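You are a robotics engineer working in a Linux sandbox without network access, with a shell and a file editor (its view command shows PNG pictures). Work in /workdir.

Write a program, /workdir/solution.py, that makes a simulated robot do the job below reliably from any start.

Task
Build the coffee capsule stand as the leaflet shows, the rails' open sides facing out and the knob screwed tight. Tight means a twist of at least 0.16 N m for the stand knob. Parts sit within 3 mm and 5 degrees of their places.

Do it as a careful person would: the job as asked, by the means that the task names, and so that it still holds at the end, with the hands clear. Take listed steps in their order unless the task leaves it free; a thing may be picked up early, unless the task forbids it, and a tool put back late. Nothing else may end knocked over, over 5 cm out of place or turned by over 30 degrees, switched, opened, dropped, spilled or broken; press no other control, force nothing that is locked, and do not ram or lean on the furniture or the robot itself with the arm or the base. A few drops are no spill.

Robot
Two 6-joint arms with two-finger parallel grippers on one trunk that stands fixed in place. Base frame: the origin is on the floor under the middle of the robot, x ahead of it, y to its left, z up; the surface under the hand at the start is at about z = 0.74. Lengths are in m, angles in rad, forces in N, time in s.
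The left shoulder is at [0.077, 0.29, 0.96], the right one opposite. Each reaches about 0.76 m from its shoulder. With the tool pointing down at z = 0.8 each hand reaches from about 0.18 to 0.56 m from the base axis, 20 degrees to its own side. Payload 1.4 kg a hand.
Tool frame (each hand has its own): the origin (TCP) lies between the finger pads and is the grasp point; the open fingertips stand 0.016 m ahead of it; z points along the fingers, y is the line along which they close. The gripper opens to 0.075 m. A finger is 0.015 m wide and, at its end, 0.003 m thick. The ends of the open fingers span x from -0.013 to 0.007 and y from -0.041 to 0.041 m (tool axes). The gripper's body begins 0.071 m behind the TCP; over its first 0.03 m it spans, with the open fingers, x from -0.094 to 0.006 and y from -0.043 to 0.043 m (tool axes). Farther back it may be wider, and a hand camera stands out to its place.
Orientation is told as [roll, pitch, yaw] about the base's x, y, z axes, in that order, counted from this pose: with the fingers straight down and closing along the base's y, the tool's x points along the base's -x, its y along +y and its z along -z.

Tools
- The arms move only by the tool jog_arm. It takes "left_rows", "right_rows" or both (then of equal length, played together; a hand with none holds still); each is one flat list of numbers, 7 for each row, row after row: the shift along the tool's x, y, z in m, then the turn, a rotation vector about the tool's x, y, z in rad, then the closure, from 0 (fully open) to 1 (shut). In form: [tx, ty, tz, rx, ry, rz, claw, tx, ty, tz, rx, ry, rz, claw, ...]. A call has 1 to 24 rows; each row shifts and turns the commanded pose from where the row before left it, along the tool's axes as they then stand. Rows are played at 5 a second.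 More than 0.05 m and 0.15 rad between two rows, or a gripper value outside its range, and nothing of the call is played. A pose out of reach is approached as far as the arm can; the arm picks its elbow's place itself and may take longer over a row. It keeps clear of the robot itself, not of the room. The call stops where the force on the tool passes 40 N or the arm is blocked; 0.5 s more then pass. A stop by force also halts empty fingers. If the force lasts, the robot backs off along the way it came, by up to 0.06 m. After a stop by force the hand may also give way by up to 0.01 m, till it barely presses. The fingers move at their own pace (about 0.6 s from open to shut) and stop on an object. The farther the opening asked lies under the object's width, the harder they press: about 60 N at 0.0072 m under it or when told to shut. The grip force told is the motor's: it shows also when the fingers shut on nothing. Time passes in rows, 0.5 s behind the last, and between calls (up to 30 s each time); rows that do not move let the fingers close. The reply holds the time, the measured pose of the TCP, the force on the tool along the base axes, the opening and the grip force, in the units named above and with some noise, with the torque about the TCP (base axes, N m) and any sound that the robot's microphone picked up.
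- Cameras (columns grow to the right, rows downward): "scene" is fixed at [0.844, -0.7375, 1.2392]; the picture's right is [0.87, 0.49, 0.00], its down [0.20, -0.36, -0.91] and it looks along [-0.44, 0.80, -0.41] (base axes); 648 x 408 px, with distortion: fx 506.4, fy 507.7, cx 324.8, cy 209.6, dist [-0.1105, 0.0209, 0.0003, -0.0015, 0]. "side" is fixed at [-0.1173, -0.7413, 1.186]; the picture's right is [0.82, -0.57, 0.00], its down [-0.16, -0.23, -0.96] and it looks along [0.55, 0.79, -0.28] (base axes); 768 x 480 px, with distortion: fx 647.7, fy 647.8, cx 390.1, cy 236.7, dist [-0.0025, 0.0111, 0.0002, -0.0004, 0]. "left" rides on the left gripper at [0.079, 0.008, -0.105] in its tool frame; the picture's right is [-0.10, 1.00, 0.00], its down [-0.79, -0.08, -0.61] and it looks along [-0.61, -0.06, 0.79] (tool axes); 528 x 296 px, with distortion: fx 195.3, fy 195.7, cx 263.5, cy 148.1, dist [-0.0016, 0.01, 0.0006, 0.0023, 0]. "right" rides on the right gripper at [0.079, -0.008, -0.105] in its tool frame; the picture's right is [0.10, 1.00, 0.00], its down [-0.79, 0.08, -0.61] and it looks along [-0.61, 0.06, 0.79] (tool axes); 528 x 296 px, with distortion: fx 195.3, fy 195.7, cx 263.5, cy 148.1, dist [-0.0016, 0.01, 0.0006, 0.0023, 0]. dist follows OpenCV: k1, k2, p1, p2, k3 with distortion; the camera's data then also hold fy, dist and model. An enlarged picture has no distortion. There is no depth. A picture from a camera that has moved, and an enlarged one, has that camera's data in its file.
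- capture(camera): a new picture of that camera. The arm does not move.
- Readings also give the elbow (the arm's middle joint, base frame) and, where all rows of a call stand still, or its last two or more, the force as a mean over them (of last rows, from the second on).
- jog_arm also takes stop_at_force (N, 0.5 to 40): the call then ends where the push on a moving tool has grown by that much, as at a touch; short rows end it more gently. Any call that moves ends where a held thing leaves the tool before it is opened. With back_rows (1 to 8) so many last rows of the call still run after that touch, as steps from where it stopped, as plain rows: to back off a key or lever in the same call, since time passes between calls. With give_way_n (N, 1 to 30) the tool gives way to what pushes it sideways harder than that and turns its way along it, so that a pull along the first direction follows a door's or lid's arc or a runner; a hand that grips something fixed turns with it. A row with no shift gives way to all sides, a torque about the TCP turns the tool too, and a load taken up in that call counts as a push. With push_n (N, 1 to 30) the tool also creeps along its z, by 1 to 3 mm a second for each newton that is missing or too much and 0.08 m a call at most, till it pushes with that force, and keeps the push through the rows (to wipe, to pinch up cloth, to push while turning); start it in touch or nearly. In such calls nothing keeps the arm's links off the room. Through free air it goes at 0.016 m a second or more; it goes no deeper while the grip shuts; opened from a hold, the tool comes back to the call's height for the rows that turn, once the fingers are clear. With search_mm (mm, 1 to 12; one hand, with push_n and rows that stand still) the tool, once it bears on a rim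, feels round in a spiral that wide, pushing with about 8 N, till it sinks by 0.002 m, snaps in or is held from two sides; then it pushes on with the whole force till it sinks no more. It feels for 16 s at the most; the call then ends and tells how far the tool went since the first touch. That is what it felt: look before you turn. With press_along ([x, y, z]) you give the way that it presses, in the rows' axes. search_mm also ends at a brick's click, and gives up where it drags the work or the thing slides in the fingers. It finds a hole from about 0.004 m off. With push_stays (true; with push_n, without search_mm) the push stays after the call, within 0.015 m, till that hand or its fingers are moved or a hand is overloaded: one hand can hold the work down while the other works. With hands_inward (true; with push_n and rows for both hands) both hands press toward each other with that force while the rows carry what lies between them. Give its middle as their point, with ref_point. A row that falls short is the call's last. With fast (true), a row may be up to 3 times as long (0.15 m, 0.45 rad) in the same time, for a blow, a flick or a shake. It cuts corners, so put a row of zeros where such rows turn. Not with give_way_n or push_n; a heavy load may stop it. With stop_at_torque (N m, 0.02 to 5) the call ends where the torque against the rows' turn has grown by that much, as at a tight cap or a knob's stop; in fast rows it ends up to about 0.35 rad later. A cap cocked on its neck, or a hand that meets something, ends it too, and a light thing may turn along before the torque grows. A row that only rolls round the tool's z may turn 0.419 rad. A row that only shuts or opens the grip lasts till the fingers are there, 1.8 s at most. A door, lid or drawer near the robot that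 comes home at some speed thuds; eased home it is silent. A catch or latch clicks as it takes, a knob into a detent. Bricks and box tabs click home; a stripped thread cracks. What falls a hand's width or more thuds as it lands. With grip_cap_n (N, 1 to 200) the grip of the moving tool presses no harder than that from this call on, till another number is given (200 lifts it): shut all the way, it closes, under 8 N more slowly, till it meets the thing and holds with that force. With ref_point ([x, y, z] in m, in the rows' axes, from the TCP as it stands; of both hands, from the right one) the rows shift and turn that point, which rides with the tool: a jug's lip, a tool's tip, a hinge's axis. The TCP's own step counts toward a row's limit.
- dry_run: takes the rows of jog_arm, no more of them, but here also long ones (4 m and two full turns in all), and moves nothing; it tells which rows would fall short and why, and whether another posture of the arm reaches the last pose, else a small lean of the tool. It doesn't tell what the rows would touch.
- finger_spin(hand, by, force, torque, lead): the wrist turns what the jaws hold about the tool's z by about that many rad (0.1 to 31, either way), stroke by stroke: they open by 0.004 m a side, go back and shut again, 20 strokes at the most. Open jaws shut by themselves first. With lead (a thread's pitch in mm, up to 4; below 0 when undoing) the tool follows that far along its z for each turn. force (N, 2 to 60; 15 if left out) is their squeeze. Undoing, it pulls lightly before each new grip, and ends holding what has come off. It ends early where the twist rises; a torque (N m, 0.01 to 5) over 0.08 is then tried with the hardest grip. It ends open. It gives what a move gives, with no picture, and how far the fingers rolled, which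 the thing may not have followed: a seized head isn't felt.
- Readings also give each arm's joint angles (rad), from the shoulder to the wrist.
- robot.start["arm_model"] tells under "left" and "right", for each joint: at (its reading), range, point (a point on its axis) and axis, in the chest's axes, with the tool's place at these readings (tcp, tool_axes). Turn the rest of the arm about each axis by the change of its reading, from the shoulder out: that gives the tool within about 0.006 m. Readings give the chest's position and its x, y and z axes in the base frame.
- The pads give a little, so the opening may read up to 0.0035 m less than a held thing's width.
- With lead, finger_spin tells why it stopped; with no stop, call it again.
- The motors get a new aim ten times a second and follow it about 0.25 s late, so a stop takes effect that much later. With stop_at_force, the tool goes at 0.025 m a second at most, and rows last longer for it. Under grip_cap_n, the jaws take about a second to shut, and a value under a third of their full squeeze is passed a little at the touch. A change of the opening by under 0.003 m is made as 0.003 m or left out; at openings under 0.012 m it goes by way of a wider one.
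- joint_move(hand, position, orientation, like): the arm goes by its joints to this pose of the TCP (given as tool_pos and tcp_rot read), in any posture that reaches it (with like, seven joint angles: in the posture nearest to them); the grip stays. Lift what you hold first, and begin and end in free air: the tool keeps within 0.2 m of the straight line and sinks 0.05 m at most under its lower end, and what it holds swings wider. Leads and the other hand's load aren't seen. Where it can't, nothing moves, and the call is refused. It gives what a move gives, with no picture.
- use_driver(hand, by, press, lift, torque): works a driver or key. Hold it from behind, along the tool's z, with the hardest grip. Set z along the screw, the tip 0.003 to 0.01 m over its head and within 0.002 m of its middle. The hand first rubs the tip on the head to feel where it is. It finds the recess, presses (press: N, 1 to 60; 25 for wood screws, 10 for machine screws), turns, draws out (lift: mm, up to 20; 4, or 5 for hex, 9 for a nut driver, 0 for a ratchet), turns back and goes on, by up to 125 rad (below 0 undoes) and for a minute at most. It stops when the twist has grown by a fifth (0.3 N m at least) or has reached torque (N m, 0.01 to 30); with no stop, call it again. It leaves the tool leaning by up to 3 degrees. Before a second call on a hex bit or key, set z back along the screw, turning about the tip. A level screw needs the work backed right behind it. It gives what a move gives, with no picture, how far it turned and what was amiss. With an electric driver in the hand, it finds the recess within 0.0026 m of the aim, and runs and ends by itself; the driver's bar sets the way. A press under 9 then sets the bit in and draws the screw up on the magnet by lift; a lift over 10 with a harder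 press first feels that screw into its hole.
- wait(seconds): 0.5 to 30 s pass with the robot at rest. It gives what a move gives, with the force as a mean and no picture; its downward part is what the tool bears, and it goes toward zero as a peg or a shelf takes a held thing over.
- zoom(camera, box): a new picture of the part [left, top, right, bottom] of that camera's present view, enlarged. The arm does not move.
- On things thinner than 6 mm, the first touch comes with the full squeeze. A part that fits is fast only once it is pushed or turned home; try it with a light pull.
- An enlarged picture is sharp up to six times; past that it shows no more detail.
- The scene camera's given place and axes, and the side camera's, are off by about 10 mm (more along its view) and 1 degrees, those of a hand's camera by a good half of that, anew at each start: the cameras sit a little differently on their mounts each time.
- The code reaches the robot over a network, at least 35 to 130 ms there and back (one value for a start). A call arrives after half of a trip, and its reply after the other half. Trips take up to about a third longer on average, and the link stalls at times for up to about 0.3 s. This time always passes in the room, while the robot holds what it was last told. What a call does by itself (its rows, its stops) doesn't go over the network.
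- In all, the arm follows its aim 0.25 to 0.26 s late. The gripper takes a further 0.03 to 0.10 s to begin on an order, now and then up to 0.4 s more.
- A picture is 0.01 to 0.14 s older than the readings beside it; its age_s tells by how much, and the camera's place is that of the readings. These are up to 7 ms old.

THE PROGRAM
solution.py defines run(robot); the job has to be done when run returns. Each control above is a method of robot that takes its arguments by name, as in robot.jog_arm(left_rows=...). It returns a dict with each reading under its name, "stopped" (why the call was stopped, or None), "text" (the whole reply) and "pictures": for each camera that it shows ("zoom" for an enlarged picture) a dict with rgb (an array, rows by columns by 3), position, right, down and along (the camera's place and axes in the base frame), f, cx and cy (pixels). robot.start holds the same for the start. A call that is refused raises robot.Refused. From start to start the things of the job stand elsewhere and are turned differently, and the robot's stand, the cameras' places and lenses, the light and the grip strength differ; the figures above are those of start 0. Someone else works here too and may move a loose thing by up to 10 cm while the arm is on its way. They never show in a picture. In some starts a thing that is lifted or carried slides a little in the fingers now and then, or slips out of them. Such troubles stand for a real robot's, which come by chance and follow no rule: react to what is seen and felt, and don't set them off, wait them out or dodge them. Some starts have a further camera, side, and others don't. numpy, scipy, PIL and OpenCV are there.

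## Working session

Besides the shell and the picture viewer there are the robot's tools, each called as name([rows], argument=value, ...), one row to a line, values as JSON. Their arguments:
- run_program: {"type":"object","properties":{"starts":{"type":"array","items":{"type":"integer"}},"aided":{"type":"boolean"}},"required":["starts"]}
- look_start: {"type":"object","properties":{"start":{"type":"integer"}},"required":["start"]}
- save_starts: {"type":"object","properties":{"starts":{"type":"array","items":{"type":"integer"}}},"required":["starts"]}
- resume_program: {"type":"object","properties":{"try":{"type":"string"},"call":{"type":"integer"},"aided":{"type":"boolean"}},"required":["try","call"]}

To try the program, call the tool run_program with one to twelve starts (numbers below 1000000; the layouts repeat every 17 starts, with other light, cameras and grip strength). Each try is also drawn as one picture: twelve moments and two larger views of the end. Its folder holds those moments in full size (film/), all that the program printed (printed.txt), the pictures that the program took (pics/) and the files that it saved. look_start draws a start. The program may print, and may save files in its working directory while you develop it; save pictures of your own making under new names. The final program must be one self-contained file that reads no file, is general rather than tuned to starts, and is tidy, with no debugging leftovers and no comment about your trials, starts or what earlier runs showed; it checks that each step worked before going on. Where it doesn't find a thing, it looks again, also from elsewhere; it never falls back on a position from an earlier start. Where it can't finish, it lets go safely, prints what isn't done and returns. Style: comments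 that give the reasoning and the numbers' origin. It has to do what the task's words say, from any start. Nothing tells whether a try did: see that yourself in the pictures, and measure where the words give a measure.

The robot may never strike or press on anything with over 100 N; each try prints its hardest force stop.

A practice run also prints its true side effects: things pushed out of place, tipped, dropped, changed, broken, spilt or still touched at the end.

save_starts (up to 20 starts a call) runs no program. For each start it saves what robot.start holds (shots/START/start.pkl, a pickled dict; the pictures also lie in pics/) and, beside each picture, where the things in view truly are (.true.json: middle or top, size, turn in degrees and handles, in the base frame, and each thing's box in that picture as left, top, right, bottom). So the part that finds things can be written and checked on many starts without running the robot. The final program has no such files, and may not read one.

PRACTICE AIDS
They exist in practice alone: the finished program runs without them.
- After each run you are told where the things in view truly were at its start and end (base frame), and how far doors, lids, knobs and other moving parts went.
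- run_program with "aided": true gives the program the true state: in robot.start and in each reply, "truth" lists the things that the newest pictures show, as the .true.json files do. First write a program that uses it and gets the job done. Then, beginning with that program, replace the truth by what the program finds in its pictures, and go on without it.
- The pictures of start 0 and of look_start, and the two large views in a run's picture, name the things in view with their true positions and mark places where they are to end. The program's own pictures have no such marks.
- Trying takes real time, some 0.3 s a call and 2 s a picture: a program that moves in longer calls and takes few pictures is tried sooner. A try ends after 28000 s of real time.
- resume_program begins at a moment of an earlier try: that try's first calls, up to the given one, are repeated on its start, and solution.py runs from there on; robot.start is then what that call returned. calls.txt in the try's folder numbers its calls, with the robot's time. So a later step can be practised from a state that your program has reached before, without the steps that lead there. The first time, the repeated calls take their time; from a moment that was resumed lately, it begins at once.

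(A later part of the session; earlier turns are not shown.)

```bash
cd /workdir/dev && cat d_arm.py e_bench.py
```

```text
# ---------------------------------------------------------------------------
# One arm: its reach, the error of its readings, and its motions
# ---------------------------------------------------------------------------

class Trouble(Exception):
    """A step did not work out."""


class Hopeless(Exception):
    """Trying again would not help."""


FINGERS_DOWN = np.diag([-1.0, 1.0, -1.0])
WIDE_OPEN = 75                      # mm
PAD = np.array([0, 0, 11 * MM])     # where the fingers bear: 5 mm short of their ends


def attitude(heading, lean):
    """Jaws level, the fingers leaning from straight down toward heading."""
    return rot([0, 0, heading]) @ rot([0, -lean, 0]) @ FINGERS_DOWN


def heading_of(T):
    return bearing_of(T[:3, 1]) - np.pi / 2


def lean_of(T):
    return np.arctan2(T[:3, 2] @ level(heading_of(T)), -T[2, 2])


def steps(A, B, shift, turn):
    """Poses on the straight way from A (left out) to B, at most shift and turn apart."""
    d = offset(A, B)
    n = int(max(norm(d[:3]) / shift, norm(d[3:]) / turn)) + 1
    return [nudged(A, d * i / n) for i in range(1, n + 1)]


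def camera_pose(picture):
    u, _, vt = np.linalg.svd(np.array([picture["right"], picture["down"], picture["along"]]).T)
    return frame(picture["position"], u @ vt)


class Linkage:
    """The arm in closed form: a turret, three parallel hinges, a side hinge and a roll."""

    STIFFNESS = np.array([80, 80, 80, 10, 10, 10])      # N m a rad, from the sag under a known load

    def __init__(self, model, chest):
        used = [0, 1, 3, 4, 5, 6]       # the model's third joint is a dummy
        point, axis = np.array(model["point"])[used] + chest, np.array(model["axis"])[used]
        at, self.ranges = np.array(model["at"])[used], np.array(model["range"])[used]
        wrist = point[4] + axis[4] * ((point[5] - point[4]) @ axis[4])
        tool = frame(np.add(model["tcp"], chest), np.array(model["tool_axes"]).T)
        self.wrist = apply(inv(tool), wrist)
        self.base = np.r_[point[0, :2], point[1, 2]]
        self.stand_off = norm(point[1] - self.base)
        self.upper, self.fore, self.palm = norm(np.array([point[2], point[3], wrist]) - point[1:4])
        self.zero = 0
        self.zero = at - self.solve(tool)[0]
        # The side hinge's and the roll's ranges are even about their middles: no sign is needed.
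        self.zero[[0, 4, 5]] = 0, self.ranges[4].mean(), 0

    def solve(self, T):
        """Joint angles, the length (m) that the arm has to spare, and the joints' points and axes."""
        wrist, x, z = apply(T, self.wrist), T[:3, 0], T[:3, 2]
        turret = bearing_of(wrist - self.base)
        out, across = level(turret), level(turret + np.pi / 2)
        palm = np.arctan2(z @ out, z[2]) % (2 * np.pi)
        side_axis = np.cos(palm) * out - np.sin(palm) * UP
        shoulder = self.base + self.stand_off * out
        hinge = wrist - self.palm * (np.sin(palm) * out + np.cos(palm) * UP)
        ahead, above = (hinge - shoulder) @ out, hinge[2] - shoulder[2]
        span, a, b = np.hypot(ahead, above), self.upper, self.fore
        bend = np.arccos(np.clip((span ** 2 - a * a - b * b) / (2 * a * b), -1, 1))
        upper = np.arctan2(ahead, above) - np.arctan2(b * np.sin(bend), a + b * np.cos(bend))
        elbow = shoulder + a * (np.sin(upper) * out + np.cos(upper) * UP)
        angles = np.array([turret, upper, bend, palm - upper - bend, np.arcsin(z @ across),
                           np.arctan2(-side_axis @ T[:3, 1], side_axis @ x)]) + self.zero
        return (angles, a + b - span, np.array([self.base, shoulder, elbow, hinge, wrist, wrist]),
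                np.array([UP, across, across, across, side_axis, z]))

    def slack(self, T):
        """How far (m) the pose is inside the arm's reach; a joint's spare turn counts at 0.2 m."""
        angles, spare, _, _ = self.solve(T)
        turn = min((angles - self.ranges[:, 0]).min(), (self.ranges[:, 1] - angles).min())
        return min(spare, 0.2 * turn)

    def bulk(self, T):
        """Points all over the two links behind the wrist, which don't roll with the tool."""
        _, _, points, axes = self.solve(T)
        return np.vstack([apply(frame(end, np.c_[np.cross(axes[1], z), axes[1], z]), shape.cloud)
                          for shape, end, z in zip(link_shapes(), points[3:5], unit(points[3:5] - points[2:4]))])

    def pressing(self, T, push):
        """The aim for which fingers that are held at T push straight down (N).

        An aim straight under T would not do: the soft wrist would push as hard outward as down.
        """
        _, _, points, axes = self.solve(T)
        torques = (axes * np.cross(apply(T, PAD) - points, -push * UP)).sum(1)
        for point, turn in zip(points[::-1], (axes * (torques / self.STIFFNESS)[:, None])[::-1]):
            T = frame(point, rot(turn)) @ frame(-point) @ T
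        return T


class ReadingError:
    """Where the tool truly is, given where it is read: a Gaussian process over sightings.

    The error is mostly that of joints whose zero is off, the wrist's by the most. Smooth
    terms in posture and in time take up the rest (sag, play).
    """

    JOINTS = np.array([0.7, 0.8, 1.0, 2.5, 2.0, 2.5]) * DEG
    TOOL = np.array([1.5 * MM, 1 * MM, 3 * MM] + [0.6 * DEG] * 3)
    BASE = np.array([8 * MM] * 3 + [0.2 * DEG] * 3)
    REST = np.array([0.7 * MM] * 3 + [0.2 * DEG] * 3)

    def __init__(self, linkage):
        self.linkage = linkage
        self.features, self.angles, self.errors = np.zeros((0, 18)), np.zeros((0, 6)), np.zeros(0)
        self.inverse = np.zeros((0, 0))
        # The place is true to some millimetres amid the work, however the joints are off.
        self.usual = 0
        self.usual = np.diag([1, 1, 1, 0, 0, 0]) @ self._joint_effects(
            frame([0.38, linkage.base[1] / 3, 0.9], FINGERS_DOWN))[1]

    def _joint_effects(self, T):
        angles, _, points, axes = self.linkage.solve(T)
        return angles, np.vstack([np.cross(axes, T[:3, 3] - points).T, axes.T]) - self.usual

    def _describe(self, T):
        angles, effects = self._joint_effects(T)
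        return angles, np.c_[effects * self.JOINTS, np.kron(np.eye(2), T[:3, :3]) * self.TOOL,
                             np.diag(self.BASE)]

    def _kernel(self, angles, features, index):
        apart = norm(angles[:, None] - self.angles)
        since = np.abs(index[:, None] - np.arange(len(self.angles)))
        likeness = np.exp(-(apart / 0.6) ** 2) + 0.4 * np.exp(-apart / 0.3 - since / 3)
        return features @ self.features.T + np.kron(likeness, np.diag(self.REST ** 2))

    def learn(self, read, true):
        angles, features = self._describe(read)
        self.angles = np.vstack([self.angles, angles])[-60:]
        self.features = np.vstack([self.features, features])[-360:]
        self.errors = np.r_[self.errors, offset(read, true)][-360:]
        n = len(self.angles)
        noise = np.diag(np.tile((0.3 * self.REST) ** 2, n))
        self.inverse = np.linalg.inv(self._kernel(self.angles, self.features, np.arange(n)) + noise)

    def at(self, read):
        """The step from the read pose to the true one, and its standard deviations."""
        angles, features = self._describe(read)
        k = self._kernel(angles[None], features, np.array([len(self.angles) - 1]))
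        gain = k @ self.inverse
        variance = (features ** 2).sum(1) + 1.8 * self.REST ** 2 - (gain * k).sum(1)
        return gain @ self.errors, np.sqrt(variance)


class Arm:
    """All poses that an Arm takes and gives are true ones, unless they are called read or aim."""

    def __init__(self, robot, side):
        self.robot, self.side, self.reply = robot, side, robot.start
        self.sign = 1 if side == "left" else -1
        self.linkage = Linkage(robot.start["arm_model"][side], np.array(robot.start["chest position"]))
        self.error = ReadingError(self.linkage)
        self.aim, self.gap, self.load = self.read, WIDE_OPEN, None
        self.lens = robot.start["pictures"][side]
        self.hand = Body(side + " hand", hand_shape(WIDE_OPEN), self.read, skin=1 * MM)
        self.wrist = Body(side + " wrist", wrist_shape(), frame(), self.hand)
        self.told_mount = inv(self.read) @ camera_pose(self.lens)
        self.camera = Body(side + " camera", None, self.told_mount, self.hand)
        self.mat_colour = None

    def value(self, name):
        return np.array(self.reply[f"{self.side}_{name}"])

    @property
    def read(self):
        turn = Rotation.from_euler("xyz", self.value("tcp_rot")).as_matrix()
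        return frame(self.value("tool_pos"), turn @ FINGERS_DOWN)

    @property
    def pose(self):
        return self.hand.local

    @property
    def opening(self):
        return float(self.value("grip_width")) / MM

    @property
    def holding(self):
        """The opening reads up to 3.5 mm under the width of what is held."""
        return self.load is not None and -4.5 < self.opening - self.load.width < 2.5

    @property
    def lead(self):
        """From the tool to its aim. Each mm beyond the friction's 3 presses with about 0.3 N."""
        return offset(self.read, self.aim)

    def toward(self, place):
        return bearing_of(place - self.linkage.base)

    def reading_for(self, T):
        read = nudged(T, -self.error.at(T)[0])
        return nudged(T, -self.error.at(read)[0])

    def slack(self, T):
        return self.linkage.slack(nudged(T, -self.error.at(T)[0]))

    def call(self, control, **arguments):
        try:
            return control(**arguments)
        except self.robot.Refused as refusal:
            raise Trouble(f"the robot refused: {refusal}") from refusal

    def play(self, aims, **options):
        for first in range(0, len(aims), 24):
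            way, rows = [self.aim, *aims[first:first + 24]], []
            for step in (inv(A) @ B for A, B in itertools.pairwise(way)):
                rows += [*step[:3, 3], *rotvec(step[:3, :3]), 1 - self.gap / WIDE_OPEN]
            self.reply = self.call(self.robot.jog_arm, **{self.side + "_rows": [float(v) for v in rows]}, **options)
            self.aim = self.read if self.reply["stopped"] else way[-1]
            self.hand.local = nudged(self.read, self.error.at(self.read)[0])
            self.hand.shape = hand_shape(round(self.opening))
            if self.reply["stopped"]:
                raise Trouble(f"the {self.side} arm stopped: {self.reply['stopped']}")

    def move(self, *poses, speed=0.18, rest=1):
        """Straight through the poses, at speed (m/s); rest is the number of still rows at the end."""
        aims, last = [], nudged(self.aim, self.error.at(self.aim)[0])
        for pose in poses:
            aims += [self.reading_for(T) for T in steps(last, pose, speed / 5, 0.135)]
            last = pose
        self.play(aims + aims[-1:] * rest)

    def shift(self, step, rest=0):
        """Nudges the aim, which keeps whatever lead it has over the joints' friction."""
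        aims = steps(self.aim, nudged(self.aim, np.r_[step, 0, 0, 0][:6]), 0.01, 0.06)
        self.play(aims + aims[-1:] * rest)

    def settle(self, T, point=(0, 0, 0), across=0.7 * MM, height=1.5 * MM):
        """Friction leaves the tool short of its aim: add what is missing till it is at T.

        The joints stick and slip by about 1 mm, so the limits, which hold for the given
        point of the tool, are eased try by try.
        """
        for ease in np.linspace(1, 2, 12):
            miss, off = offset(self.pose, T), apply(T, point) - apply(self.pose, point)
            if max(norm(off[:2]) / across, abs(off[2]) / height, norm(miss[3:]) / (0.8 * DEG)) < ease:
                return
            if norm(self.lead[:3]) > 0.022:     # about 6 N: twice what friction and a load account for
                self.relax()
                raise Trouble(f"something is in the {self.side} hand's way")
            self.shift(0.8 * miss)

    def wriggle(self, aim, radius):
        """Draws a star about an aim at which the load just touches, while the push grows to 2 N."""
        star = [nudged(aim, np.r_[radius * np.sin(k * np.pi / 3) * level(k * np.pi / 17),
                                  0, 0, 4 * radius * np.sin(k * np.pi / 8)]) for k in range(1, 49)]
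        self.play([self.linkage.pressing(T, push) for T, push in zip(star, np.linspace(0, 2, 48))])

    def relax(self):
        """Takes back the aim's lead, so that the hand neither presses nor springs off."""
        self.shift(offset(self.aim, self.read))

    def grip(self, gap, force=200):
        """Sets the opening (mm); shut on a thing, the fingers press with force (N) at most."""
        if gap != self.gap or gap == 0:
            self.gap = gap
            self.play([self.aim] * 2, grip_cap_n=force)

    def picture(self, points=None):
        """The whole view, or one enlarged about the points as far as it stays sharp (6 times)."""
        size = np.array(self.lens["rgb"].shape[1::-1], float)
        middle, part = size / 2, 1.0
        if points is not None:
            c = apply(inv(self.camera.pose), points)
            pixels = [self.lens["cx"], self.lens["cy"]] + self.lens["f"] * c[:, :2] / np.maximum(c[:, 2:], 0.01)
            low, high = np.clip(pixels.min(0) - 7, 0, size), np.clip(pixels.max(0) + 7, 0, size)
            part = np.clip(((high - low) / size).max(), 1 / 6, 1)
            middle = np.clip((low + high) / 2, part * size / 2, size - part * size / 2)
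        box = np.clip([middle - part * size / 2, middle + part * size / 2], 0, size)
        reply = self.call(self.robot.zoom, camera=self.side, box=[float(v) for v in box.ravel()])
        return View(reply["pictures"]["zoom"], self.camera)


# ---------------------------------------------------------------------------
# The bench: where everything is, and ways between it all
# ---------------------------------------------------------------------------

TABLE_Z = 0.74                  # from the task
BOARD_Z = TABLE_Z + 12 * MM
ROD_TOP = 186.3 * MM            # over the board, as are the seats
RING_SEAT, BLACK_SEAT, CREAM_SEAT = 16 * MM, 25 * MM, 150.8 * MM
KNOB_START, KNOB_SEAT = 183.5 * MM, 177.1 * MM     # where its thread catches, and where it ends
PLATE = 10.8 * MM               # a disc's thickness
RAIL_HALF = 57.5 * MM           # from a rail's middle to its shoulders
TAB = 10.1 * MM                 # the length of a rail's tab
SLOT_RADIUS = 40 * MM


def spread(across, height, tilt, yaw):
    """Standard deviations of a pose, from mm and degrees."""
    return np.array([across * MM, across * MM, height * MM, tilt * DEG, tilt * DEG, yaw * DEG])


def room_shape():
    """From the rod: the board, the table, both walls and the space that the leaflet may take."""
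    s = Shape()
    s.block(oblong(-190, 130, -350, 350), -50, 0)
    s.block(oblong(-240, 600, -700, 700), -80, -12)
    s.block(oblong(-600, 600, 580, 900), -80, 900)
    s.block(oblong(-600, 600, -900, -560), -80, 900)
    s.solid([(x, y, z) for x, z in ((185, -12), (350, 260), (600, 260), (600, -12)) for y in (-400, 400)])
    return s


def trunk_shape():
    """In the base frame: the beam that carries the arms."""
    s = Shape()
    s.block(oblong(-200, 180, -430, 430), 700, 885)
    return s


def turned(tilt, step, period=360):
    """Attitudes that are tipped by tilt about the part's y, one for each step of yaw (degrees)."""
    return [rot([0, 0, yaw * DEG]) @ rot([0, tilt * DEG, 0]) for yaw in np.arange(0, period, step)]


# Colours as ranges of warmth (red over blue) and of brightness: logarithms, the mat's taken as 0.
ORANGE, BRASS = ((0.7, -9), (9, 9)), ((0.4, -9), (9, 9))
DARK, LIGHT, STEEL = ((-9, -9), (0.4, -0.15)), ((-9, -0.15), (0.4, 9)), ((-9, -9), (0.4, 9))


class Part(Body):
    """A part of the kit; its pose is None while it is lost.

    rests are the attitudes that it can lie in. The fingers take it at grip (mm, in its own
    frame), where it is width mm wide.
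    """

    def __init__(self, name, shape, colour, rests, width=None, grip=(0, 0, 0)):
        super().__init__(name, shape)
        self.colour, self.rests, self.width, self.grip = colour, rests, width, np.array(grip) * MM
        self.bottom = shape.cloud[:, 2].min() * UP
        self.last_pose, self.seat, self.failures = None, None, 0

    def resting(self, place, R):
        """The pose in attitude R that is over place, with the lowest point at its height."""
        return frame(place - (self.shape.cloud @ R[2]).min() * UP, R)

    @property
    def outline(self):
        return apply(self.pose, self.shape.cloud)

    def lose(self):
        if self.known:
            self.last_pose = self.pose
        self.local = self.parent = self.seat = None


class Bench:
    def __init__(self, robot):
        self.left, self.right = self.arms = Arm(robot, "left"), Arm(robot, "right")
        self.busy = self.right      # the arm that moved last
        # The board's origin is the spot where the foot comes set down on it.
        self.board = Body("board", mat_shape())
        self.holders = [Body("holder", holder_shape(), frame([x, y, 0]), self.board)
                        for y in (-0.17, -0.27) for x in (-0.08, 0.02)]
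        self.room = [Body("room", room_shape(), frame(), self.board), Body("trunk", trunk_shape(), frame())]
        flat = [np.eye(3)]
        self.foot = Part("foot", foot_shape(), STEEL, flat)
        self.ring = Part("bearing", ring_shape(), BRASS,
                         flat + turned(20, 45) + turned(40, 30) + turned(90, 20, 180), 32, (0, 0, 7))
        self.knob = Part("knob", knob_shape(), DARK, flat + turned(90, 20), 28, (0, 0, 12))
        self.black, self.cream = [Part(name, disc_shape(), colour, turned(0, 7.5, 90), 30, (0, 0, 21))
                                  for name, colour in (("black disc", DARK), ("cream disc", LIGHT))]
        # A rail that has toppled may lean on a holder or on another rail, at any angle.
        toppled = [R @ roll for tilt in (30, 50, 70, 90) for R in turned(tilt, 7.5, 180 if tilt == 90 else 360)
                   for roll in turned(0, 30)]
        self.rails = [Part("rail", rail_shape(), ORANGE, turned(0, 15) + toppled, 52, (-2, 0, 36))
                      for _ in self.holders]
        for rail, holder in zip(self.rails, self.holders):
            rail.parent, rail.local = self.board, raised(holder.local, 12 * MM + RAIL_HALF)
        self.parts = [self.foot, self.ring, self.black, *self.rails, self.cream, self.knob]

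    def other(self, arm):
        return self.right if arm is self.left else self.left

    def in_holder(self, pose):
        """Tells if a rail at that pose stands in one of the holders."""
        return tilt_of(pose) < 10 * DEG and any(norm(pose[:2, 3] - h.place[:2]) < 0.012 for h in self.holders)

    def things(self):
        return self.holders + [p for p in self.parts if p.known]

    def scene(self, arm):
        """All that can hide something from this arm's camera."""
        return [arm.hand, self.other(arm).hand, self.other(arm).wrist] + self.things()

    # -- looking --

    def fingers_view(self, arm):
        box = [(x, y, z) for x, z in ((0.015, 0.02), (-0.02, -0.025)) for y in (-0.052, 0.052)]
        return arm.picture(apply(arm.pose, box))

    def find_mount(self, arm, views):
        """The camera sits some millimetres off its told place; its own fingers show by how much.

        The fit starts from many places, as an edge in the background can catch it. Tells if it worked.
        """
        fingers, fits = Body("fingers", arm.hand.shape, frame(), arm.hand), []
        for start in itertools.product((-6 * MM, 0, 6 * MM), repeat=3):
            arm.camera.local = frame(start) @ arm.told_mount
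            traces = fit(views, [fingers], [], {arm.camera: (arm.told_mount, spread(5, 5, 0.1, 0.1))},
                         (20, 15, 10, 8, 5, 3, 2, 2))
            fits.append((share_met(traces), arm.camera.local))
        share, arm.camera.local = max(fits, key=lambda f: f[0])
        return share > 0.75

    def try_leans(self, view, rail, scene):
        """Its slot lets a rail tip by up to 10 degrees, and it may stay so, mostly toward the rod."""
        poses = np.array([rail.seat.pose @ frame(-RAIL_HALF * UP, rot([0, lean, 0])) @ frame(RAIL_HALF * UP)
                          for lean in np.arange(-11, 10, 0.5) * DEG])
        rail.put(poses[Trace(view, rail, scene).support(view.edge_odds[3], poses).argmax()], rail.parent)

    def measure(self, arm, views, parts):
        """Fits the hand to the board in the first view, then all with the parts ({part: spread})."""
        step, doubt = arm.error.at(arm.read)
        expected, marks, scene = nudged(arm.read, step), [self.board, *self.holders], self.scene(arm)
        hand, loose, fits = {arm.hand: (expected, doubt)}, {}, []
        # A short reach may miss the right edges, and a long one may catch wrong ones.
        for reaches, bonus in (((8, 5, 3, 2), 0.02), ((20, 14, 8, 5, 3, 2), 0)):
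            arm.hand.local = expected
            fits.append((share_met(fit(views[:1], marks, scene, hand, reaches)) + bonus, arm.pose))
        arm.hand.local = max(fits, key=lambda f: f[0])[1]
        for part in filter(parts.__contains__, self.parts):
            # To the camera, a part is as uncertain as all that lies between the two.
            doubts = [s for p, s in parts.items() if part.rides_on(p)]
            if part is not arm.load:
                doubts.append(spread(1.2, 1.2, 0.2, 0.2))
            if part in self.rails and part.seat and not self.cream.seat:
                self.try_leans(views[-1], part, scene)
            loose[part] = part.local, parts[part]
            seek(views, part, scene, norm(np.transpose(doubts)))
        moved = [b for b in self.things() if any(b.rides_on(p) for p in parts)]
        return fit(views, marks + moved, scene, hand | loose, (4, 3, 2, 2))

    def look(self, arm):
        self.learn(arm, self.measure(arm, [arm.picture()], {}))

    def learn(self, arm, traces):
        """Only a sighting of fixed things tells anything about the arm."""
        if sum(t.hits().sum() for t in traces if t.body in (self.board, self.foot, *self.holders)) > 20:
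            arm.error.learn(arm.read, arm.pose)

    # -- moving about --

    def clearance(self, arm, T, ignore=(), gap=None):
        """The least distance from the hand at T, and from what it holds, to anything else."""
        hand = arm.hand.shape if gap is None else hand_shape(gap)
        cloud = [hand.cloud, arm.wrist.shape.cloud]
        if arm.load is not None and arm.load not in ignore:
            cloud.append(apply(arm.load.local, arm.load.shape.cloud))
        cloud, least = np.vstack([apply(T, np.vstack(cloud)), arm.linkage.bulk(T)]), 0.05
        for body in self.room + self.things() + [self.other(arm).hand, self.other(arm).wrist]:
            if body is not arm.load and body not in ignore:
                pose = body.pose
                near = cloud[norm(cloud - pose[:3, 3]) < body.shape.radius + 0.05]
                if len(near):
                    least = min(least, body.shape.distance(apply(inv(pose), near)).min())
        return least

    def route(self, arm, goal):
        """Waypoints to goal that are in reach and keep 15 mm off things, less near both ends."""
        start = arm.pose
        ends = [(T[:3, 3], self.clearance(arm, T) - 1.5 * MM) for T in (start, goal)]
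        least_slack = min(0.008, arm.slack(start) - 0.002, arm.slack(goal) - 0.002)

        def allowed(T):
            margin = min([0.015] + [room + 0.2 * max(0, norm(T[:3, 3] - p) - 0.04) for p, room in ends])
            return arm.slack(T) > least_slack and self.clearance(arm, T) > margin

        def backed_off(T, rise, back, lean):
            heading = heading_of(T)
            return nudged(T, np.r_[rise * UP - back * level(arm.toward(T[:3, 3])),
                                   -lean * level(heading + np.pi / 2)])

        # The shortest way through a small set of poses over and behind both ends; a leg is
        # checked only when the search comes to use it.
        nodes = [start, goal, self.parking(arm)]
        between = nudged(start, offset(start, goal) / 2)
        anchors = start, between, goal, frame(start[:3, 3], goal[:3, :3]), frame(goal[:3, 3], start[:3, :3])
        for T, rise, back, lean in itertools.product(anchors, (0, 0.04, 0.09, 0.15, 0.22),
                                                     (-0.06, 0, 0.06, 0.14), (0, 0.3)):
            if rise or back:
                nodes.append(backed_off(T, rise, back, lean))
        places = np.array([T[:3, 3] for T in nodes])
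        to_goal = norm(places - places[1])
        queue, done = [(0.0, 0.0, [0])], set()
        while queue:
            _, length, way = heapq.heappop(queue)
            i = way[-1]
            if i in done:
                continue
            if i > 1 and not allowed(nodes[i]):
                done.add(i)
            elif i == 0 or all(allowed(T) for T in steps(nodes[way[-2]], nodes[i], 0.012, 0.08)):
                if i == 1:
                    return [nodes[k] for k in way[1:]]
                done.add(i)
                for k in set(range(len(nodes))) - done:
                    longer = length + norm(places[k] - places[i]) + 0.02
                    heapq.heappush(queue, (longer + to_goal[k], longer, way + [k]))
        raise Trouble(f"no clear way for the {arm.side} arm")

    def travel(self, arm, goal):
        self.park(self.other(arm))
        self.busy = arm
        arm.move(*self.route(arm, goal))

    def parking(self, arm):
        """Out of the other arm's way, and off the wall on its own side."""
        y = np.clip(self.board.place[1] + arm.sign * 0.4, -0.42, 0.42)
        return frame([0.3, y, 1.0], attitude(0, 15 * DEG))

    def park(self, arm):
        if norm(offset(arm.pose, self.parking(arm))[:3]) > 0.02:
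            arm.move(*self.route(arm, self.parking(arm)))
```

run_program(starts=[53,54,55,58,60,63,65,66])

```text
start 53: the program ran to its end; ended at 1005 s after 776 calls; force stops 0; side effects: none; picture: runs/026_start53/film.png
truly, at the start (base frame, m): thrust bearing middle [0.34, -0.196, 0.756], turned 88.0 degrees; black stand disc middle [0.351, 0.08, 0.764], turned 125.0 degrees; capsule rail middle [0.528, -0.17, 0.821], turned -90.0 degrees; capsule rail middle [0.528, -0.27, 0.821], turned -90.0 degrees; capsule rail middle [0.428, -0.17, 0.821], turned -90.0 degrees; capsule rail middle [0.428, -0.27, 0.821], turned -90.0 degrees; cream stand disc middle [0.516, 0.296, 0.764], turned 145.0 degrees; stand knob middle [0.407, -0.069, 0.763], turned 50.0 degrees; green work board middle [0.48, 0.0, 0.752], turned -90.0 degrees; capsule stand foot middle [0.51, 0.0, 0.845], turned -90.0 degrees; letter box door of flat 8 middle [0.342, -0.596, 1.007], turned to 0.0 degrees (shut 0.0, open 88.0); letter flap of flat 8 middle [0.342, -0.596, 1.04], turned to -0.0 degrees (shut 0.0, open 80.0); letter box door of flat 6 middle [0.342, -0.596, 1.132], turned to 0.0 degrees (shut 0.0, open 88.0); letter box lock of flat 7 middle [0.512, -0.61, 0.99], turned to 0.0 degrees (shut 0.0, open 90.0)
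truly, at the end (base frame, m): thrust bearing middle [0.512, 0.001, 0.772], turned 87.0 degrees; black stand disc middle [0.512, 0.001, 0.789], turned -101.0 degrees; capsule rail middle [0.52, 0.042, 0.845], turned 167.0 degrees; capsule rail middle [0.504, -0.04, 0.845], turned -11.0 degrees; capsule rail middle [0.553, -0.007, 0.845], turned 79.0 degrees; capsule rail middle [0.471, 0.01, 0.845], turned -102.0 degrees; cream stand disc middle [0.512, 0.001, 0.915], turned 79.0 degrees; stand knob middle [0.512, 0.001, 0.94], turned 36.0 degrees; letter box door of flat 8 middle [0.342, -0.596, 1.007], turned to 0.0 degrees (shut 0.0, open 88.0); letter flap of flat 8 middle [0.342, -0.596, 1.04], turned to -0.0 degrees (shut 0.0, open 80.0); letter box door of flat 6 middle [0.342, -0.596, 1.132], turned to 0.0 degrees (shut 0.0, open 88.0); letter box lock of flat 7 middle [0.512, -0.61, 0.99], turned to 0.0 degrees (shut 0.0, open 90.0); letter box lock of flat 5 middle [0.512, -0.61, 1.115], turned to 0.0 degrees (shut 0.0, open 90.0); letter box door of flat 7 middle [0.612, -0.596, 1.007], turned to 0.0 degrees (shut 0.0, open 88.0); letter flap of flat 7 middle [0.612, -0.596, 1.04], turned to -0.0 degrees (shut 0.0, open 80.0); letter box door of flat 5 middle [0.612, -0.596, 1.132], turned to 0.0 degrees (shut 0.0, open 88.0)
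truly, parts that move: letter box door of flat 8 turns from 0 (shut) to 88 (open) degrees: 0 at the start, 0 to 0 on the way, 0 at the end; letter flap of flat 8 turns from 0 (shut) to 80 (open) degrees: -0 at the start, -0 to -0 on the way, -0 at the end; letter box door of flat 6 turns from 0 (shut) to 88 (open) degrees: 0 at the start, 0 to 0 on the way, 0 at the end; letter box lock of flat 7 turns from 0 (shut) to 90 (open) degrees: 0 at the start, 0 to 0 on the way, 0 at the end; letter box lock of flat 5 turns from 0 (shut) to 90 (open) degrees: 0 at the start, 0 to 0 on the way, 0 at the end; letter box lock of flat 8 turns from 0 (shut) to 90 (open) degrees: 0 at the start, 0 to 0 on the way, 0 at the end; letter box lock of flat 6 turns from 0 (shut) to 90 (open) degrees: 0 at the start, 0 to 0 on the way, 0 at the end; letter box door of flat 7 turns from 0 (shut) to 88 (open) degrees: 0 at the start, 0 to 0 on the way, 0 at the end

start 54: the program ran to its end; ended at 814 s after 687 calls; force stops 0; side effects: none; picture: runs/026_start54/film.png
truly, at the start (base frame, m): thrust bearing middle [0.293, 0.039, 0.756], turned 18.0 degrees; black stand disc middle [0.312, 0.236, 0.764], turned -122.0 degrees; capsule rail middle [0.478, -0.17, 0.821], turned -90.0 degrees; capsule rail middle [0.478, -0.27, 0.821], turned -90.0 degrees; capsule rail middle [0.378, -0.17, 0.821], turned -90.0 degrees; capsule rail middle [0.378, -0.27, 0.821], turned -90.0 degrees; cream stand disc middle [0.579, 0.186, 0.764], turned -132.0 degrees; stand knob middle [0.368, -0.019, 0.763], turned 144.0 degrees; green work board middle [0.43, 0.0, 0.752], turned -90.0 degrees; capsule stand foot middle [0.46, 0.0, 0.845], turned -90.0 degrees
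truly, at the end (base frame, m): thrust bearing middle [0.461, 0.0, 0.772], turned -7.0 degrees; black stand disc middle [0.461, 0.0, 0.789], turned -6.0 degrees; capsule rail middle [0.465, 0.042, 0.845], turned 174.0 degrees; capsule rail middle [0.457, -0.041, 0.845], turned -6.0 degrees; capsule rail middle [0.502, -0.004, 0.845], turned 84.0 degrees; capsule rail middle [0.42, 0.004, 0.845], turned -97.0 degrees; cream stand disc middle [0.461, 0.0, 0.915], turned 174.0 degrees; stand knob middle [0.461, 0.0, 0.94], turned 167.0 degrees; letter box door of flat 8 middle [0.292, -0.596, 1.007], turned to 0.0 degrees (shut 0.0, open 88.0); letter flap of flat 8 middle [0.292, -0.596, 1.04], turned to -0.0 degrees (shut 0.0, open 80.0); letter box door of flat 6 middle [0.292, -0.596, 1.132], turned to 0.0 degrees (shut 0.0, open 88.0); letter flap of flat 6 middle [0.292, -0.596, 1.165], turned to -0.0 degrees (shut 0.0, open 80.0); letter box lock of flat 7 middle [0.462, -0.61, 0.99], turned to 0.0 degrees (shut 0.0, open 90.0); letter box lock of flat 5 middle [0.462, -0.61, 1.115], turned to 0.0 degrees (shut 0.0, open 90.0); letter box door of flat 7 middle [0.562, -0.596, 1.007], turned to 0.0 degrees (shut 0.0, open 88.0); letter flap of flat 7 middle [0.562, -0.596, 1.04], turned to -0.0 degrees (shut 0.0, open 80.0)
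truly, parts that move: letter box door of flat 8 turns from 0 (shut) to 88 (open) degrees: 0 at the start, 0 to 0 on the way, 0 at the end; letter flap of flat 8 turns from 0 (shut) to 80 (open) degrees: -0 at the start, -0 to -0 on the way, -0 at the end; letter box door of flat 6 turns from 0 (shut) to 88 (open) degrees: 0 at the start, 0 to 0 on the way, 0 at the end; letter flap of flat 6 turns from 0 (shut) to 80 (open) degrees: -0 at the start, -0 to -0 on the way, -0 at the end; letter box lock of flat 7 turns from 0 (shut) to 90 (open) degrees: 0 at the start, 0 to 0 on the way, 0 at the end; letter box lock of flat 5 turns from 0 (shut) to 90 (open) degrees: 0 at the start, 0 to 0 on the way, 0 at the end; letter box lock of flat 8 turns from 0 (shut) to 90 (open) degrees: 0 at the start, 0 to 0 on the way, 0 at the end; letter box door of flat 7 turns from 0 (shut) to 88 (open) degrees: 0 at the start, 0 to 0 on the way, 0 at the end

start 55: the program ran to its end; ended at 737 s after 644 calls; force stops 0; side effects: none; picture: runs/026_start55/film.png
truly, at the start (base frame, m): thrust bearing middle [0.323, 0.048, 0.756], turned 29.0 degrees; black stand disc middle [0.335, 0.201, 0.764], turned 138.0 degrees; capsule rail middle [0.478, -0.27, 0.821], turned -90.0 degrees; capsule rail middle [0.478, -0.37, 0.821], turned -90.0 degrees; capsule rail middle [0.378, -0.27, 0.821], turned -90.0 degrees; capsule rail middle [0.378, -0.37, 0.821], turned -90.0 degrees; cream stand disc middle [0.511, 0.121, 0.764], turned 81.0 degrees; stand knob middle [0.345, -0.044, 0.763], turned 159.0 degrees; capsule stand foot middle [0.46, -0.1, 0.845], turned -90.0 degrees; green work board middle [0.43, -0.1, 0.752], turned -90.0 degrees
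truly, at the end (base frame, m): thrust bearing middle [0.461, -0.101, 0.772], turned -4.0 degrees; black stand disc middle [0.46, -0.1, 0.789], turned -110.0 degrees; capsule rail middle [0.475, -0.061, 0.845], turned 160.0 degrees; capsule rail middle [0.446, -0.139, 0.845], turned -20.0 degrees; capsule rail middle [0.499, -0.115, 0.845], turned 69.0 degrees; capsule rail middle [0.421, -0.086, 0.845], turned -112.0 degrees; cream stand disc middle [0.46, -0.1, 0.915], turned 70.0 degrees; stand knob middle [0.46, -0.101, 0.94], turned 130.0 degrees; letter box door of flat 8 middle [0.292, -0.696, 1.007], turned to 0.0 degrees (shut 0.0, open 88.0); letter flap of flat 8 middle [0.292, -0.696, 1.04], turned to -0.0 degrees (shut 0.0, open 80.0); letter box door of flat 6 middle [0.292, -0.696, 1.132], turned to 0.0 degrees (shut 0.0, open 88.0); letter flap of flat 6 middle [0.292, -0.696, 1.165], turned to -0.0 degrees (shut 0.0, open 80.0); letter box lock of flat 7 middle [0.462, -0.71, 0.99], turned to 0.0 degrees (shut 0.0, open 90.0); letter box lock of flat 5 middle [0.462, -0.71, 1.115], turned to 0.0 degrees (shut 0.0, open 90.0); letter box door of flat 7 middle [0.562, -0.696, 1.007], turned to 0.0 degrees (shut 0.0, open 88.0); letter flap of flat 7 middle [0.562, -0.696, 1.04], turned to -0.0 degrees (shut 0.0, open 80.0)
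truly, parts that move: letter box door of flat 8 turns from 0 (shut) to 88 (open) degrees: 0 at the start, 0 to 0 on the way, 0 at the end; letter flap of flat 8 turns from 0 (shut) to 80 (open) degrees: -0 at the start, -0 to -0 on the way, -0 at the end; letter box door of flat 6 turns from 0 (shut) to 88 (open) degrees: 0 at the start, 0 to 0 on the way, 0 at the end; letter flap of flat 6 turns from 0 (shut) to 80 (open) degrees: -0 at the start, -0 to -0 on the way, -0 at the end; letter box lock of flat 7 turns from 0 (shut) to 90 (open) degrees: 0 at the start, 0 to 0 on the way, 0 at the end; letter box lock of flat 5 turns from 0 (shut) to 90 (open) degrees: 0 at the start, 0 to 0 on the way, 0 at the end; letter box door of flat 7 turns from 0 (shut) to 88 (open) degrees: 0 at the start, 0 to 0 on the way, 0 at the end; letter flap of flat 7 turns from 0 (shut) to 80 (open) degrees: -0 at the start, -0 to -0 on the way, -0 at the end

start 58: the program ran to its end; ended at 789 s after 657 calls; force stops 0; side effects: none; picture: runs/026_start58/film.png
truly, at the start (base frame, m): thrust bearing middle [0.407, 0.13, 0.756], turned 89.0 degrees; black stand disc middle [0.309, 0.325, 0.764], turned -145.0 degrees; capsule rail middle [0.478, -0.17, 0.821], turned -90.0 degrees; capsule rail middle [0.478, -0.27, 0.821], turned -90.0 degrees; capsule rail middle [0.378, -0.17, 0.821], turned -90.0 degrees; capsule rail middle [0.378, -0.27, 0.821], turned -90.0 degrees; cream stand disc middle [0.536, 0.292, 0.764], turned -160.0 degrees; stand knob middle [0.34, -0.033, 0.763], turned 112.0 degrees; green work board middle [0.43, 0.0, 0.752], turned -90.0 degrees; capsule stand foot middle [0.46, 0.0, 0.845], turned -90.0 degrees
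truly, at the end (base frame, m): thrust bearing middle [0.461, 0.0, 0.772], turned 59.0 degrees; black stand disc middle [0.46, 0.0, 0.789], turned -98.0 degrees; capsule rail middle [0.466, 0.042, 0.845], turned 171.0 degrees; capsule rail middle [0.455, -0.041, 0.845], turned -8.0 degrees; capsule rail middle [0.501, -0.005, 0.845], turned 81.0 degrees; capsule rail middle [0.419, 0.006, 0.845], turned -99.0 degrees; cream stand disc middle [0.46, 0.0, 0.915], turned 172.0 degrees; stand knob middle [0.46, 0.0, 0.94], turned 114.0 degrees; letter box door of flat 8 middle [0.292, -0.596, 1.007], turned to 0.0 degrees (shut 0.0, open 88.0); letter flap of flat 8 middle [0.292, -0.596, 1.04], turned to -0.0 degrees (shut 0.0, open 80.0); letter box lock of flat 8 middle [0.192, -0.61, 0.99], turned to 0.0 degrees (shut 0.0, open 90.0); letter box door of flat 6 middle [0.292, -0.596, 1.132], turned to 0.0 degrees (shut 0.0, open 88.0); letter flap of flat 6 middle [0.292, -0.596, 1.165], turned to -0.0 degrees (shut 0.0, open 80.0); letter box lock of flat 7 middle [0.462, -0.61, 0.99], turned to 0.0 degrees (shut 0.0, open 90.0); letter box lock of flat 5 middle [0.462, -0.61, 1.115], turned to 0.0 degrees (shut 0.0, open 90.0); letter box door of flat 7 middle [0.562, -0.596, 1.007], turned to 0.0 degrees (shut 0.0, open 88.0)
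truly, parts that move: letter box door of flat 8 turns from 0 (shut) to 88 (open) degrees: 0 at the start, 0 to 0 on the way, 0 at the end; letter flap of flat 8 turns from 0 (shut) to 80 (open) degrees: -0 at the start, -0 to -0 on the way, -0 at the end; letter box door of flat 6 turns from 0 (shut) to 88 (open) degrees: 0 at the start, 0 to 0 on the way, 0 at the end; letter box lock of flat 8 turns from 0 (shut) to 90 (open) degrees: 0 at the start, 0 to 0 on the way, 0 at the end; letter flap of flat 6 turns from 0 (shut) to 80 (open) degrees: -0 at the start, -0 to -0 on the way, -0 at the end; letter box lock of flat 7 turns from 0 (shut) to 90 (open) degrees: 0 at the start, 0 to 0 on the way, 0 at the end; letter box lock of flat 5 turns from 0 (shut) to 90 (open) degrees: 0 at the start, 0 to 0 on the way, 0 at the end; letter box door of flat 7 turns from 0 (shut) to 88 (open) degrees: 0 at the start, 0 to 0 on the way, 0 at the end

start 60: the program ran to its end; ended at 883 s after 700 calls; force stops 0; side effects: none; picture: runs/026_start60/film.png
truly, at the start (base frame, m): thrust bearing middle [0.265, 0.074, 0.754], turned 81.0 degrees; black stand disc middle [0.325, 0.32, 0.764], turned -174.0 degrees; capsule rail middle [0.478, -0.17, 0.821], turned -90.0 degrees; capsule rail middle [0.478, -0.27, 0.821], turned -90.0 degrees; capsule rail middle [0.378, -0.17, 0.821], turned -90.0 degrees; capsule rail middle [0.378, -0.27, 0.821], turned -90.0 degrees; cream stand disc middle [0.521, 0.278, 0.764], turned -156.0 degrees; stand knob middle [0.312, 0.007, 0.763], turned -42.0 degrees; green work board middle [0.43, 0.0, 0.752], turned -90.0 degrees; capsule stand foot middle [0.46, 0.0, 0.845], turned -90.0 degrees
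truly, at the end (base frame, m): thrust bearing middle [0.46, 0.0, 0.772], turned 26.0 degrees; black stand disc middle [0.46, 0.001, 0.789], turned -98.0 degrees; capsule rail middle [0.466, 0.042, 0.845], turned 171.0 degrees; capsule rail middle [0.454, -0.04, 0.845], turned -9.0 degrees; capsule rail middle [0.501, -0.005, 0.845], turned 82.0 degrees; capsule rail middle [0.419, 0.007, 0.845], turned -100.0 degrees; cream stand disc middle [0.46, 0.001, 0.915], turned 172.0 degrees; stand knob middle [0.46, 0.001, 0.94], turned -65.0 degrees; letter box door of flat 8 middle [0.292, -0.596, 1.007], turned to 0.0 degrees (shut 0.0, open 88.0); letter flap of flat 8 middle [0.292, -0.596, 1.04], turned to -0.0 degrees (shut 0.0, open 80.0); letter box door of flat 6 middle [0.292, -0.596, 1.132], turned to 0.0 degrees (shut 0.0, open 88.0); letter box lock of flat 7 middle [0.462, -0.61, 0.99], turned to 0.0 degrees (shut 0.0, open 90.0); letter box door of flat 7 middle [0.562, -0.596, 1.007], turned to 0.0 degrees (shut 0.0, open 88.0); letter flap of flat 7 middle [0.562, -0.596, 1.04], turned to -0.0 degrees (shut 0.0, open 80.0); letter box door of flat 5 middle [0.562, -0.596, 1.132], turned to 0.0 degrees (shut 0.0, open 88.0)
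truly, parts that move: letter box door of flat 8 turns from 0 (shut) to 88 (open) degrees: 0 at the start, 0 to 0 on the way, 0 at the end; letter flap of flat 8 turns from 0 (shut) to 80 (open) degrees: -0 at the start, -0 to -0 on the way, -0 at the end; letter box door of flat 6 turns from 0 (shut) to 88 (open) degrees: 0 at the start, 0 to 0 on the way, 0 at the end; letter box lock of flat 7 turns from 0 (shut) to 90 (open) degrees: 0 at the start, 0 to 0 on the way, 0 at the end; letter box door of flat 7 turns from 0 (shut) to 88 (open) degrees: 0 at the start, 0 to 0 on the way, 0 at the end; letter box lock of flat 8 turns from 0 (shut) to 90 (open) degrees: 0 at the start, 0 to 0 on the way, 0 at the end; letter box lock of flat 5 turns from 0 (shut) to 90 (open) degrees: 0 at the start, 0 to 0 on the way, 0 at the end; letter flap of flat 6 turns from 0 (shut) to 80 (open) degrees: -0 at the start, -0 to -0 on the way, -0 at the end

start 63: the program ran to its end; ended at 825 s after 676 calls; force stops 0; side effects: none; picture: runs/026_start63/film.png
truly, at the start (base frame, m): thrust bearing middle [0.381, 0.146, 0.756], turned 109.0 degrees; black stand disc middle [0.339, 0.338, 0.764], turned -28.0 degrees; capsule rail middle [0.478, -0.17, 0.821], turned -90.0 degrees; capsule rail middle [0.478, -0.27, 0.821], turned -90.0 degrees; capsule rail middle [0.378, -0.17, 0.821], turned -90.0 degrees; capsule rail middle [0.378, -0.27, 0.821], turned -90.0 degrees; cream stand disc middle [0.555, 0.231, 0.764], turned -18.0 degrees; stand knob middle [0.318, -0.05, 0.763], turned -132.0 degrees; letter box door of flat 8 middle [0.292, -0.596, 1.007], turned to 0.0 degrees (shut 0.0, open 88.0); letter flap of flat 8 middle [0.292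, -0.596, 1.04], turned to -0.0 degrees (shut 0.0, open 80.0); letter box door of flat 6 middle [0.292, -0.596, 1.132], turned to 0.0 degrees (shut 0.0, open 88.0); letter box lock of flat 7 middle [0.462, -0.61, 0.99], turned to 0.0 degrees (shut 0.0, open 90.0); letter box lock of flat 5 middle [0.462, -0.61, 1.115], turned to 0.0 degrees (shut 0.0, open 90.0); capsule stand foot middle [0.46, 0.0, 0.845], turned -90.0 degrees; green work board middle [0.43, 0.0, 0.752], turned -90.0 degrees; letter box door of flat 7 middle [0.562, -0.596, 1.007], turned to 0.0 degrees (shut 0.0, open 88.0)
truly, at the end (base frame, m): thrust bearing middle [0.46, 0.0, 0.772], turned 98.0 degrees; black stand disc middle [0.46, 0.0, 0.789], turned -7.0 degrees; capsule rail middle [0.466, 0.041, 0.845], turned 171.0 degrees; capsule rail middle [0.455, -0.041, 0.845], turned -7.0 degrees; capsule rail middle [0.501, -0.005, 0.845], turned 82.0 degrees; capsule rail middle [0.419, 0.005, 0.845], turned -99.0 degrees; cream stand disc middle [0.46, 0.0, 0.915], turned -7.0 degrees; stand knob middle [0.46, 0.0, 0.94], turned -101.0 degrees; letter box door of flat 8 middle [0.292, -0.596, 1.007], turned to 0.0 degrees (shut 0.0, open 88.0); letter flap of flat 8 middle [0.292, -0.596, 1.04], turned to -0.0 degrees (shut 0.0, open 80.0); letter box door of flat 6 middle [0.292, -0.596, 1.132], turned to 0.0 degrees (shut 0.0, open 88.0); letter box lock of flat 7 middle [0.462, -0.61, 0.99], turned to 0.0 degrees (shut 0.0, open 90.0); letter box lock of flat 5 middle [0.462, -0.61, 1.115], turned to 0.0 degrees (shut 0.0, open 90.0); letter box door of flat 7 middle [0.562, -0.596, 1.007], turned to 0.0 degrees (shut 0.0, open 88.0); letter flap of flat 7 middle [0.562, -0.596, 1.04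], turned to -0.0 degrees (shut 0.0, open 80.0); letter box door of flat 5 middle [0.562, -0.596, 1.132], turned to 0.0 degrees (shut 0.0, open 88.0)
truly, parts that move: letter box door of flat 8 turns from 0 (shut) to 88 (open) degrees: 0 at the start, 0 to 0 on the way, 0 at the end; letter flap of flat 8 turns from 0 (shut) to 80 (open) degrees: -0 at the start, -0 to -0 on the way, -0 at the end; letter box door of flat 6 turns from 0 (shut) to 88 (open) degrees: 0 at the start, 0 to 0 on the way, 0 at the end; letter box lock of flat 7 turns from 0 (shut) to 90 (open) degrees: 0 at the start, 0 to 0 on the way, 0 at the end; letter box lock of flat 5 turns from 0 (shut) to 90 (open) degrees: 0 at the start, 0 to 0 on the way, 0 at the end; letter box door of flat 7 turns from 0 (shut) to 88 (open) degrees: 0 at the start, 0 to 0 on the way, 0 at the end; letter flap of flat 7 turns from 0 (shut) to 80 (open) degrees: -0 at the start, -0 to -0 on the way, -0 at the end; letter box lock of flat 3 turns from 0 (shut) to 90 (open) degrees: 0 at the start, 0 to 0 on the way, 0 at the end

start 65: the program ran to its end; ended at 891 s after 687 calls; force stops 0; side effects: none; picture: runs/026_start65/film.png
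truly, at the start (base frame, m): thrust bearing middle [0.367, 0.091, 0.756], turned 12.0 degrees; black stand disc middle [0.313, 0.22, 0.764], turned 25.0 degrees; capsule rail middle [0.478, -0.22, 0.821], turned -90.0 degrees; capsule rail middle [0.478, -0.32, 0.821], turned -90.0 degrees; capsule rail middle [0.378, -0.22, 0.821], turned -90.0 degrees; capsule rail middle [0.378, -0.32, 0.821], turned -90.0 degrees; cream stand disc middle [0.573, 0.21, 0.764], turned 125.0 degrees; stand knob middle [0.336, 0.006, 0.763], turned -60.0 degrees; letter box door of flat 8 middle [0.292, -0.646, 1.007], turned to 0.0 degrees (shut 0.0, open 88.0); letter flap of flat 8 middle [0.292, -0.646, 1.04], turned to -0.0 degrees (shut 0.0, open 80.0); letter box lock of flat 8 middle [0.192, -0.66, 0.99], turned to 0.0 degrees (shut 0.0, open 90.0); letter box door of flat 6 middle [0.292, -0.646, 1.132], turned to 0.0 degrees (shut 0.0, open 88.0); letter flap of flat 6 middle [0.292, -0.646, 1.165], turned to -0.0 degrees (shut 0.0, open 80.0); letter box lock of flat 7 middle [0.462, -0.66, 0.99], turned to 0.0 degrees (shut 0.0, open 90.0); capsule stand foot middle [0.46, -0.05, 0.845], turned -90.0 degrees; green work board middle [0.43, -0.05, 0.752], turned -90.0 degrees
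truly, at the end (base frame, m): thrust bearing middle [0.461, -0.051, 0.772], turned 2.0 degrees; black stand disc middle [0.46, -0.05, 0.789], turned 166.0 degrees; capsule rail middle [0.471, -0.01, 0.845], turned 164.0 degrees; capsule rail middle [0.45, -0.09, 0.845], turned -14.0 degrees; capsule rail middle [0.501, -0.06, 0.845], turned 76.0 degrees; capsule rail middle [0.42, -0.04, 0.845], turned -105.0 degrees; cream stand disc middle [0.461, -0.05, 0.915], turned 76.0 degrees; stand knob middle [0.461, -0.05, 0.94], turned -114.0 degrees; letter box door of flat 8 middle [0.292, -0.646, 1.007], turned to 0.0 degrees (shut 0.0, open 88.0); letter flap of flat 8 middle [0.292, -0.646, 1.04], turned to -0.0 degrees (shut 0.0, open 80.0); letter box door of flat 6 middle [0.292, -0.646, 1.132], turned to 0.0 degrees (shut 0.0, open 88.0); letter box lock of flat 8 middle [0.192, -0.66, 0.99], turned to 0.0 degrees (shut 0.0, open 90.0); letter flap of flat 6 middle [0.292, -0.646, 1.165], turned to -0.0 degrees (shut 0.0, open 80.0); letter box lock of flat 7 middle [0.462, -0.66, 0.99], turned to 0.0 degrees (shut 0.0, open 90.0); letter box lock of flat 5 middle [0.462, -0.66, 1.115], turned to 0.0 degrees (shut 0.0, open 90.0); letter box door of flat 7 middle [0.562, -0.646, 1.007], turned to 0.0 degrees (shut 0.0, open 88.0)
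truly, parts that move: letter box door of flat 8 turns from 0 (shut) to 88 (open) degrees: 0 at the start, 0 to 0 on the way, 0 at the end; letter flap of flat 8 turns from 0 (shut) to 80 (open) degrees: -0 at the start, -0 to -0 on the way, -0 at the end; letter box lock of flat 8 turns from 0 (shut) to 90 (open) degrees: 0 at the start, 0 to 0 on the way, 0 at the end; letter box door of flat 6 turns from 0 (shut) to 88 (open) degrees: 0 at the start, 0 to 0 on the way, 0 at the end; letter flap of flat 6 turns from 0 (shut) to 80 (open) degrees: -0 at the start, -0 to -0 on the way, -0 at the end; letter box lock of flat 7 turns from 0 (shut) to 90 (open) degrees: 0 at the start, 0 to 0 on the way, 0 at the end; letter box lock of flat 5 turns from 0 (shut) to 90 (open) degrees: 0 at the start, 0 to 0 on the way, 0 at the end; letter box door of flat 7 turns from 0 (shut) to 88 (open) degrees: 0 at the start, 0 to 0 on the way, 0 at the end

start 66: the program ran to its end; ended at 826 s after 693 calls; force stops 0; side effects: none; picture: runs/026_start66/film.png
truly, at the start (base frame, m): thrust bearing middle [0.377, 0.15, 0.756], turned 86.0 degrees; black stand disc middle [0.346, 0.319, 0.764], turned -76.0 degrees; capsule rail middle [0.478, -0.17, 0.821], turned -90.0 degrees; capsule rail middle [0.478, -0.27, 0.821], turned -90.0 degrees; capsule rail middle [0.378, -0.17, 0.821], turned -90.0 degrees; capsule rail middle [0.378, -0.27, 0.821], turned -90.0 degrees; cream stand disc middle [0.578, 0.16, 0.764], turned -105.0 degrees; stand knob middle [0.356, 0.035, 0.763], turned 113.0 degrees; letter box door of flat 8 middle [0.292, -0.596, 1.007], turned to 0.0 degrees (shut 0.0, open 88.0); letter flap of flat 8 middle [0.292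, -0.596, 1.04], turned to -0.0 degrees (shut 0.0, open 80.0); letter box lock of flat 8 middle [0.192, -0.61, 0.99], turned to 0.0 degrees (shut 0.0, open 90.0); letter box door of flat 6 middle [0.292, -0.596, 1.132], turned to 0.0 degrees (shut 0.0, open 88.0); capsule stand foot middle [0.46, 0.0, 0.845], turned -90.0 degrees; green work board middle [0.43, 0.0, 0.752], turned -90.0 degrees; letter box door of flat 7 middle [0.562, -0.596, 1.007], turned to 0.0 degrees (shut 0.0, open 88.0); letter flap of flat 7 middle [0.562, -0.596, 1.04], turned to -0.0 degrees (shut 0.0, open 80.0)
truly, at the end (base frame, m): thrust bearing middle [0.46, 0.0, 0.772], turned 90.0 degrees; black stand disc middle [0.46, 0.0, 0.789], turned -8.0 degrees; capsule rail middle [0.466, 0.041, 0.845], turned 171.0 degrees; capsule rail middle [0.454, -0.041, 0.845], turned -8.0 degrees; capsule rail middle [0.501, -0.006, 0.845], turned 82.0 degrees; capsule rail middle [0.419, 0.006, 0.845], turned -100.0 degrees; cream stand disc middle [0.46, 0.0, 0.915], turned -98.0 degrees; stand knob middle [0.46, 0.0, 0.94], turned 119.0 degrees; letter box door of flat 8 middle [0.292, -0.596, 1.007], turned to 0.0 degrees (shut 0.0, open 88.0); letter flap of flat 8 middle [0.292, -0.596, 1.04], turned to -0.0 degrees (shut 0.0, open 80.0); letter box door of flat 6 middle [0.292, -0.596, 1.132], turned to 0.0 degrees (shut 0.0, open 88.0); letter box lock of flat 7 middle [0.462, -0.61, 0.99], turned to 0.0 degrees (shut 0.0, open 90.0); letter box door of flat 7 middle [0.562, -0.596, 1.007], turned to 0.0 degrees (shut 0.0, open 88.0); letter flap of flat 7 middle [0.562, -0.596, 1.04], turned to -0.0 degrees (shut 0.0, open 80.0); letter box door of flat 5 middle [0.562, -0.596, 1.132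], turned to 0.0 degrees (shut 0.0, open 88.0)
truly, parts that move: letter box door of flat 8 turns from 0 (shut) to 88 (open) degrees: 0 at the start, 0 to 0 on the way, 0 at the end; letter flap of flat 8 turns from 0 (shut) to 80 (open) degrees: -0 at the start, -0 to -0 on the way, -0 at the end; letter box lock of flat 8 turns from 0 (shut) to 90 (open) degrees: 0 at the start, 0 to 0 on the way, 0 at the end; letter box door of flat 6 turns from 0 (shut) to 88 (open) degrees: 0 at the start, 0 to 0 on the way, 0 at the end; letter box door of flat 7 turns from 0 (shut) to 88 (open) degrees: 0 at the start, 0 to 0 on the way, 0 at the end; letter flap of flat 7 turns from 0 (shut) to 80 (open) degrees: -0 at the start, -0 to -0 on the way, -0 at the end; letter box lock of flat 7 turns from 0 (shut) to 90 (open) degrees: 0 at the start, 0 to 0 on the way, 0 at the end; letter box lock of flat 5 turns from 0 (shut) to 90 (open) degrees: 0 at the start, 0 to 0 on the way, 0 at the end
```

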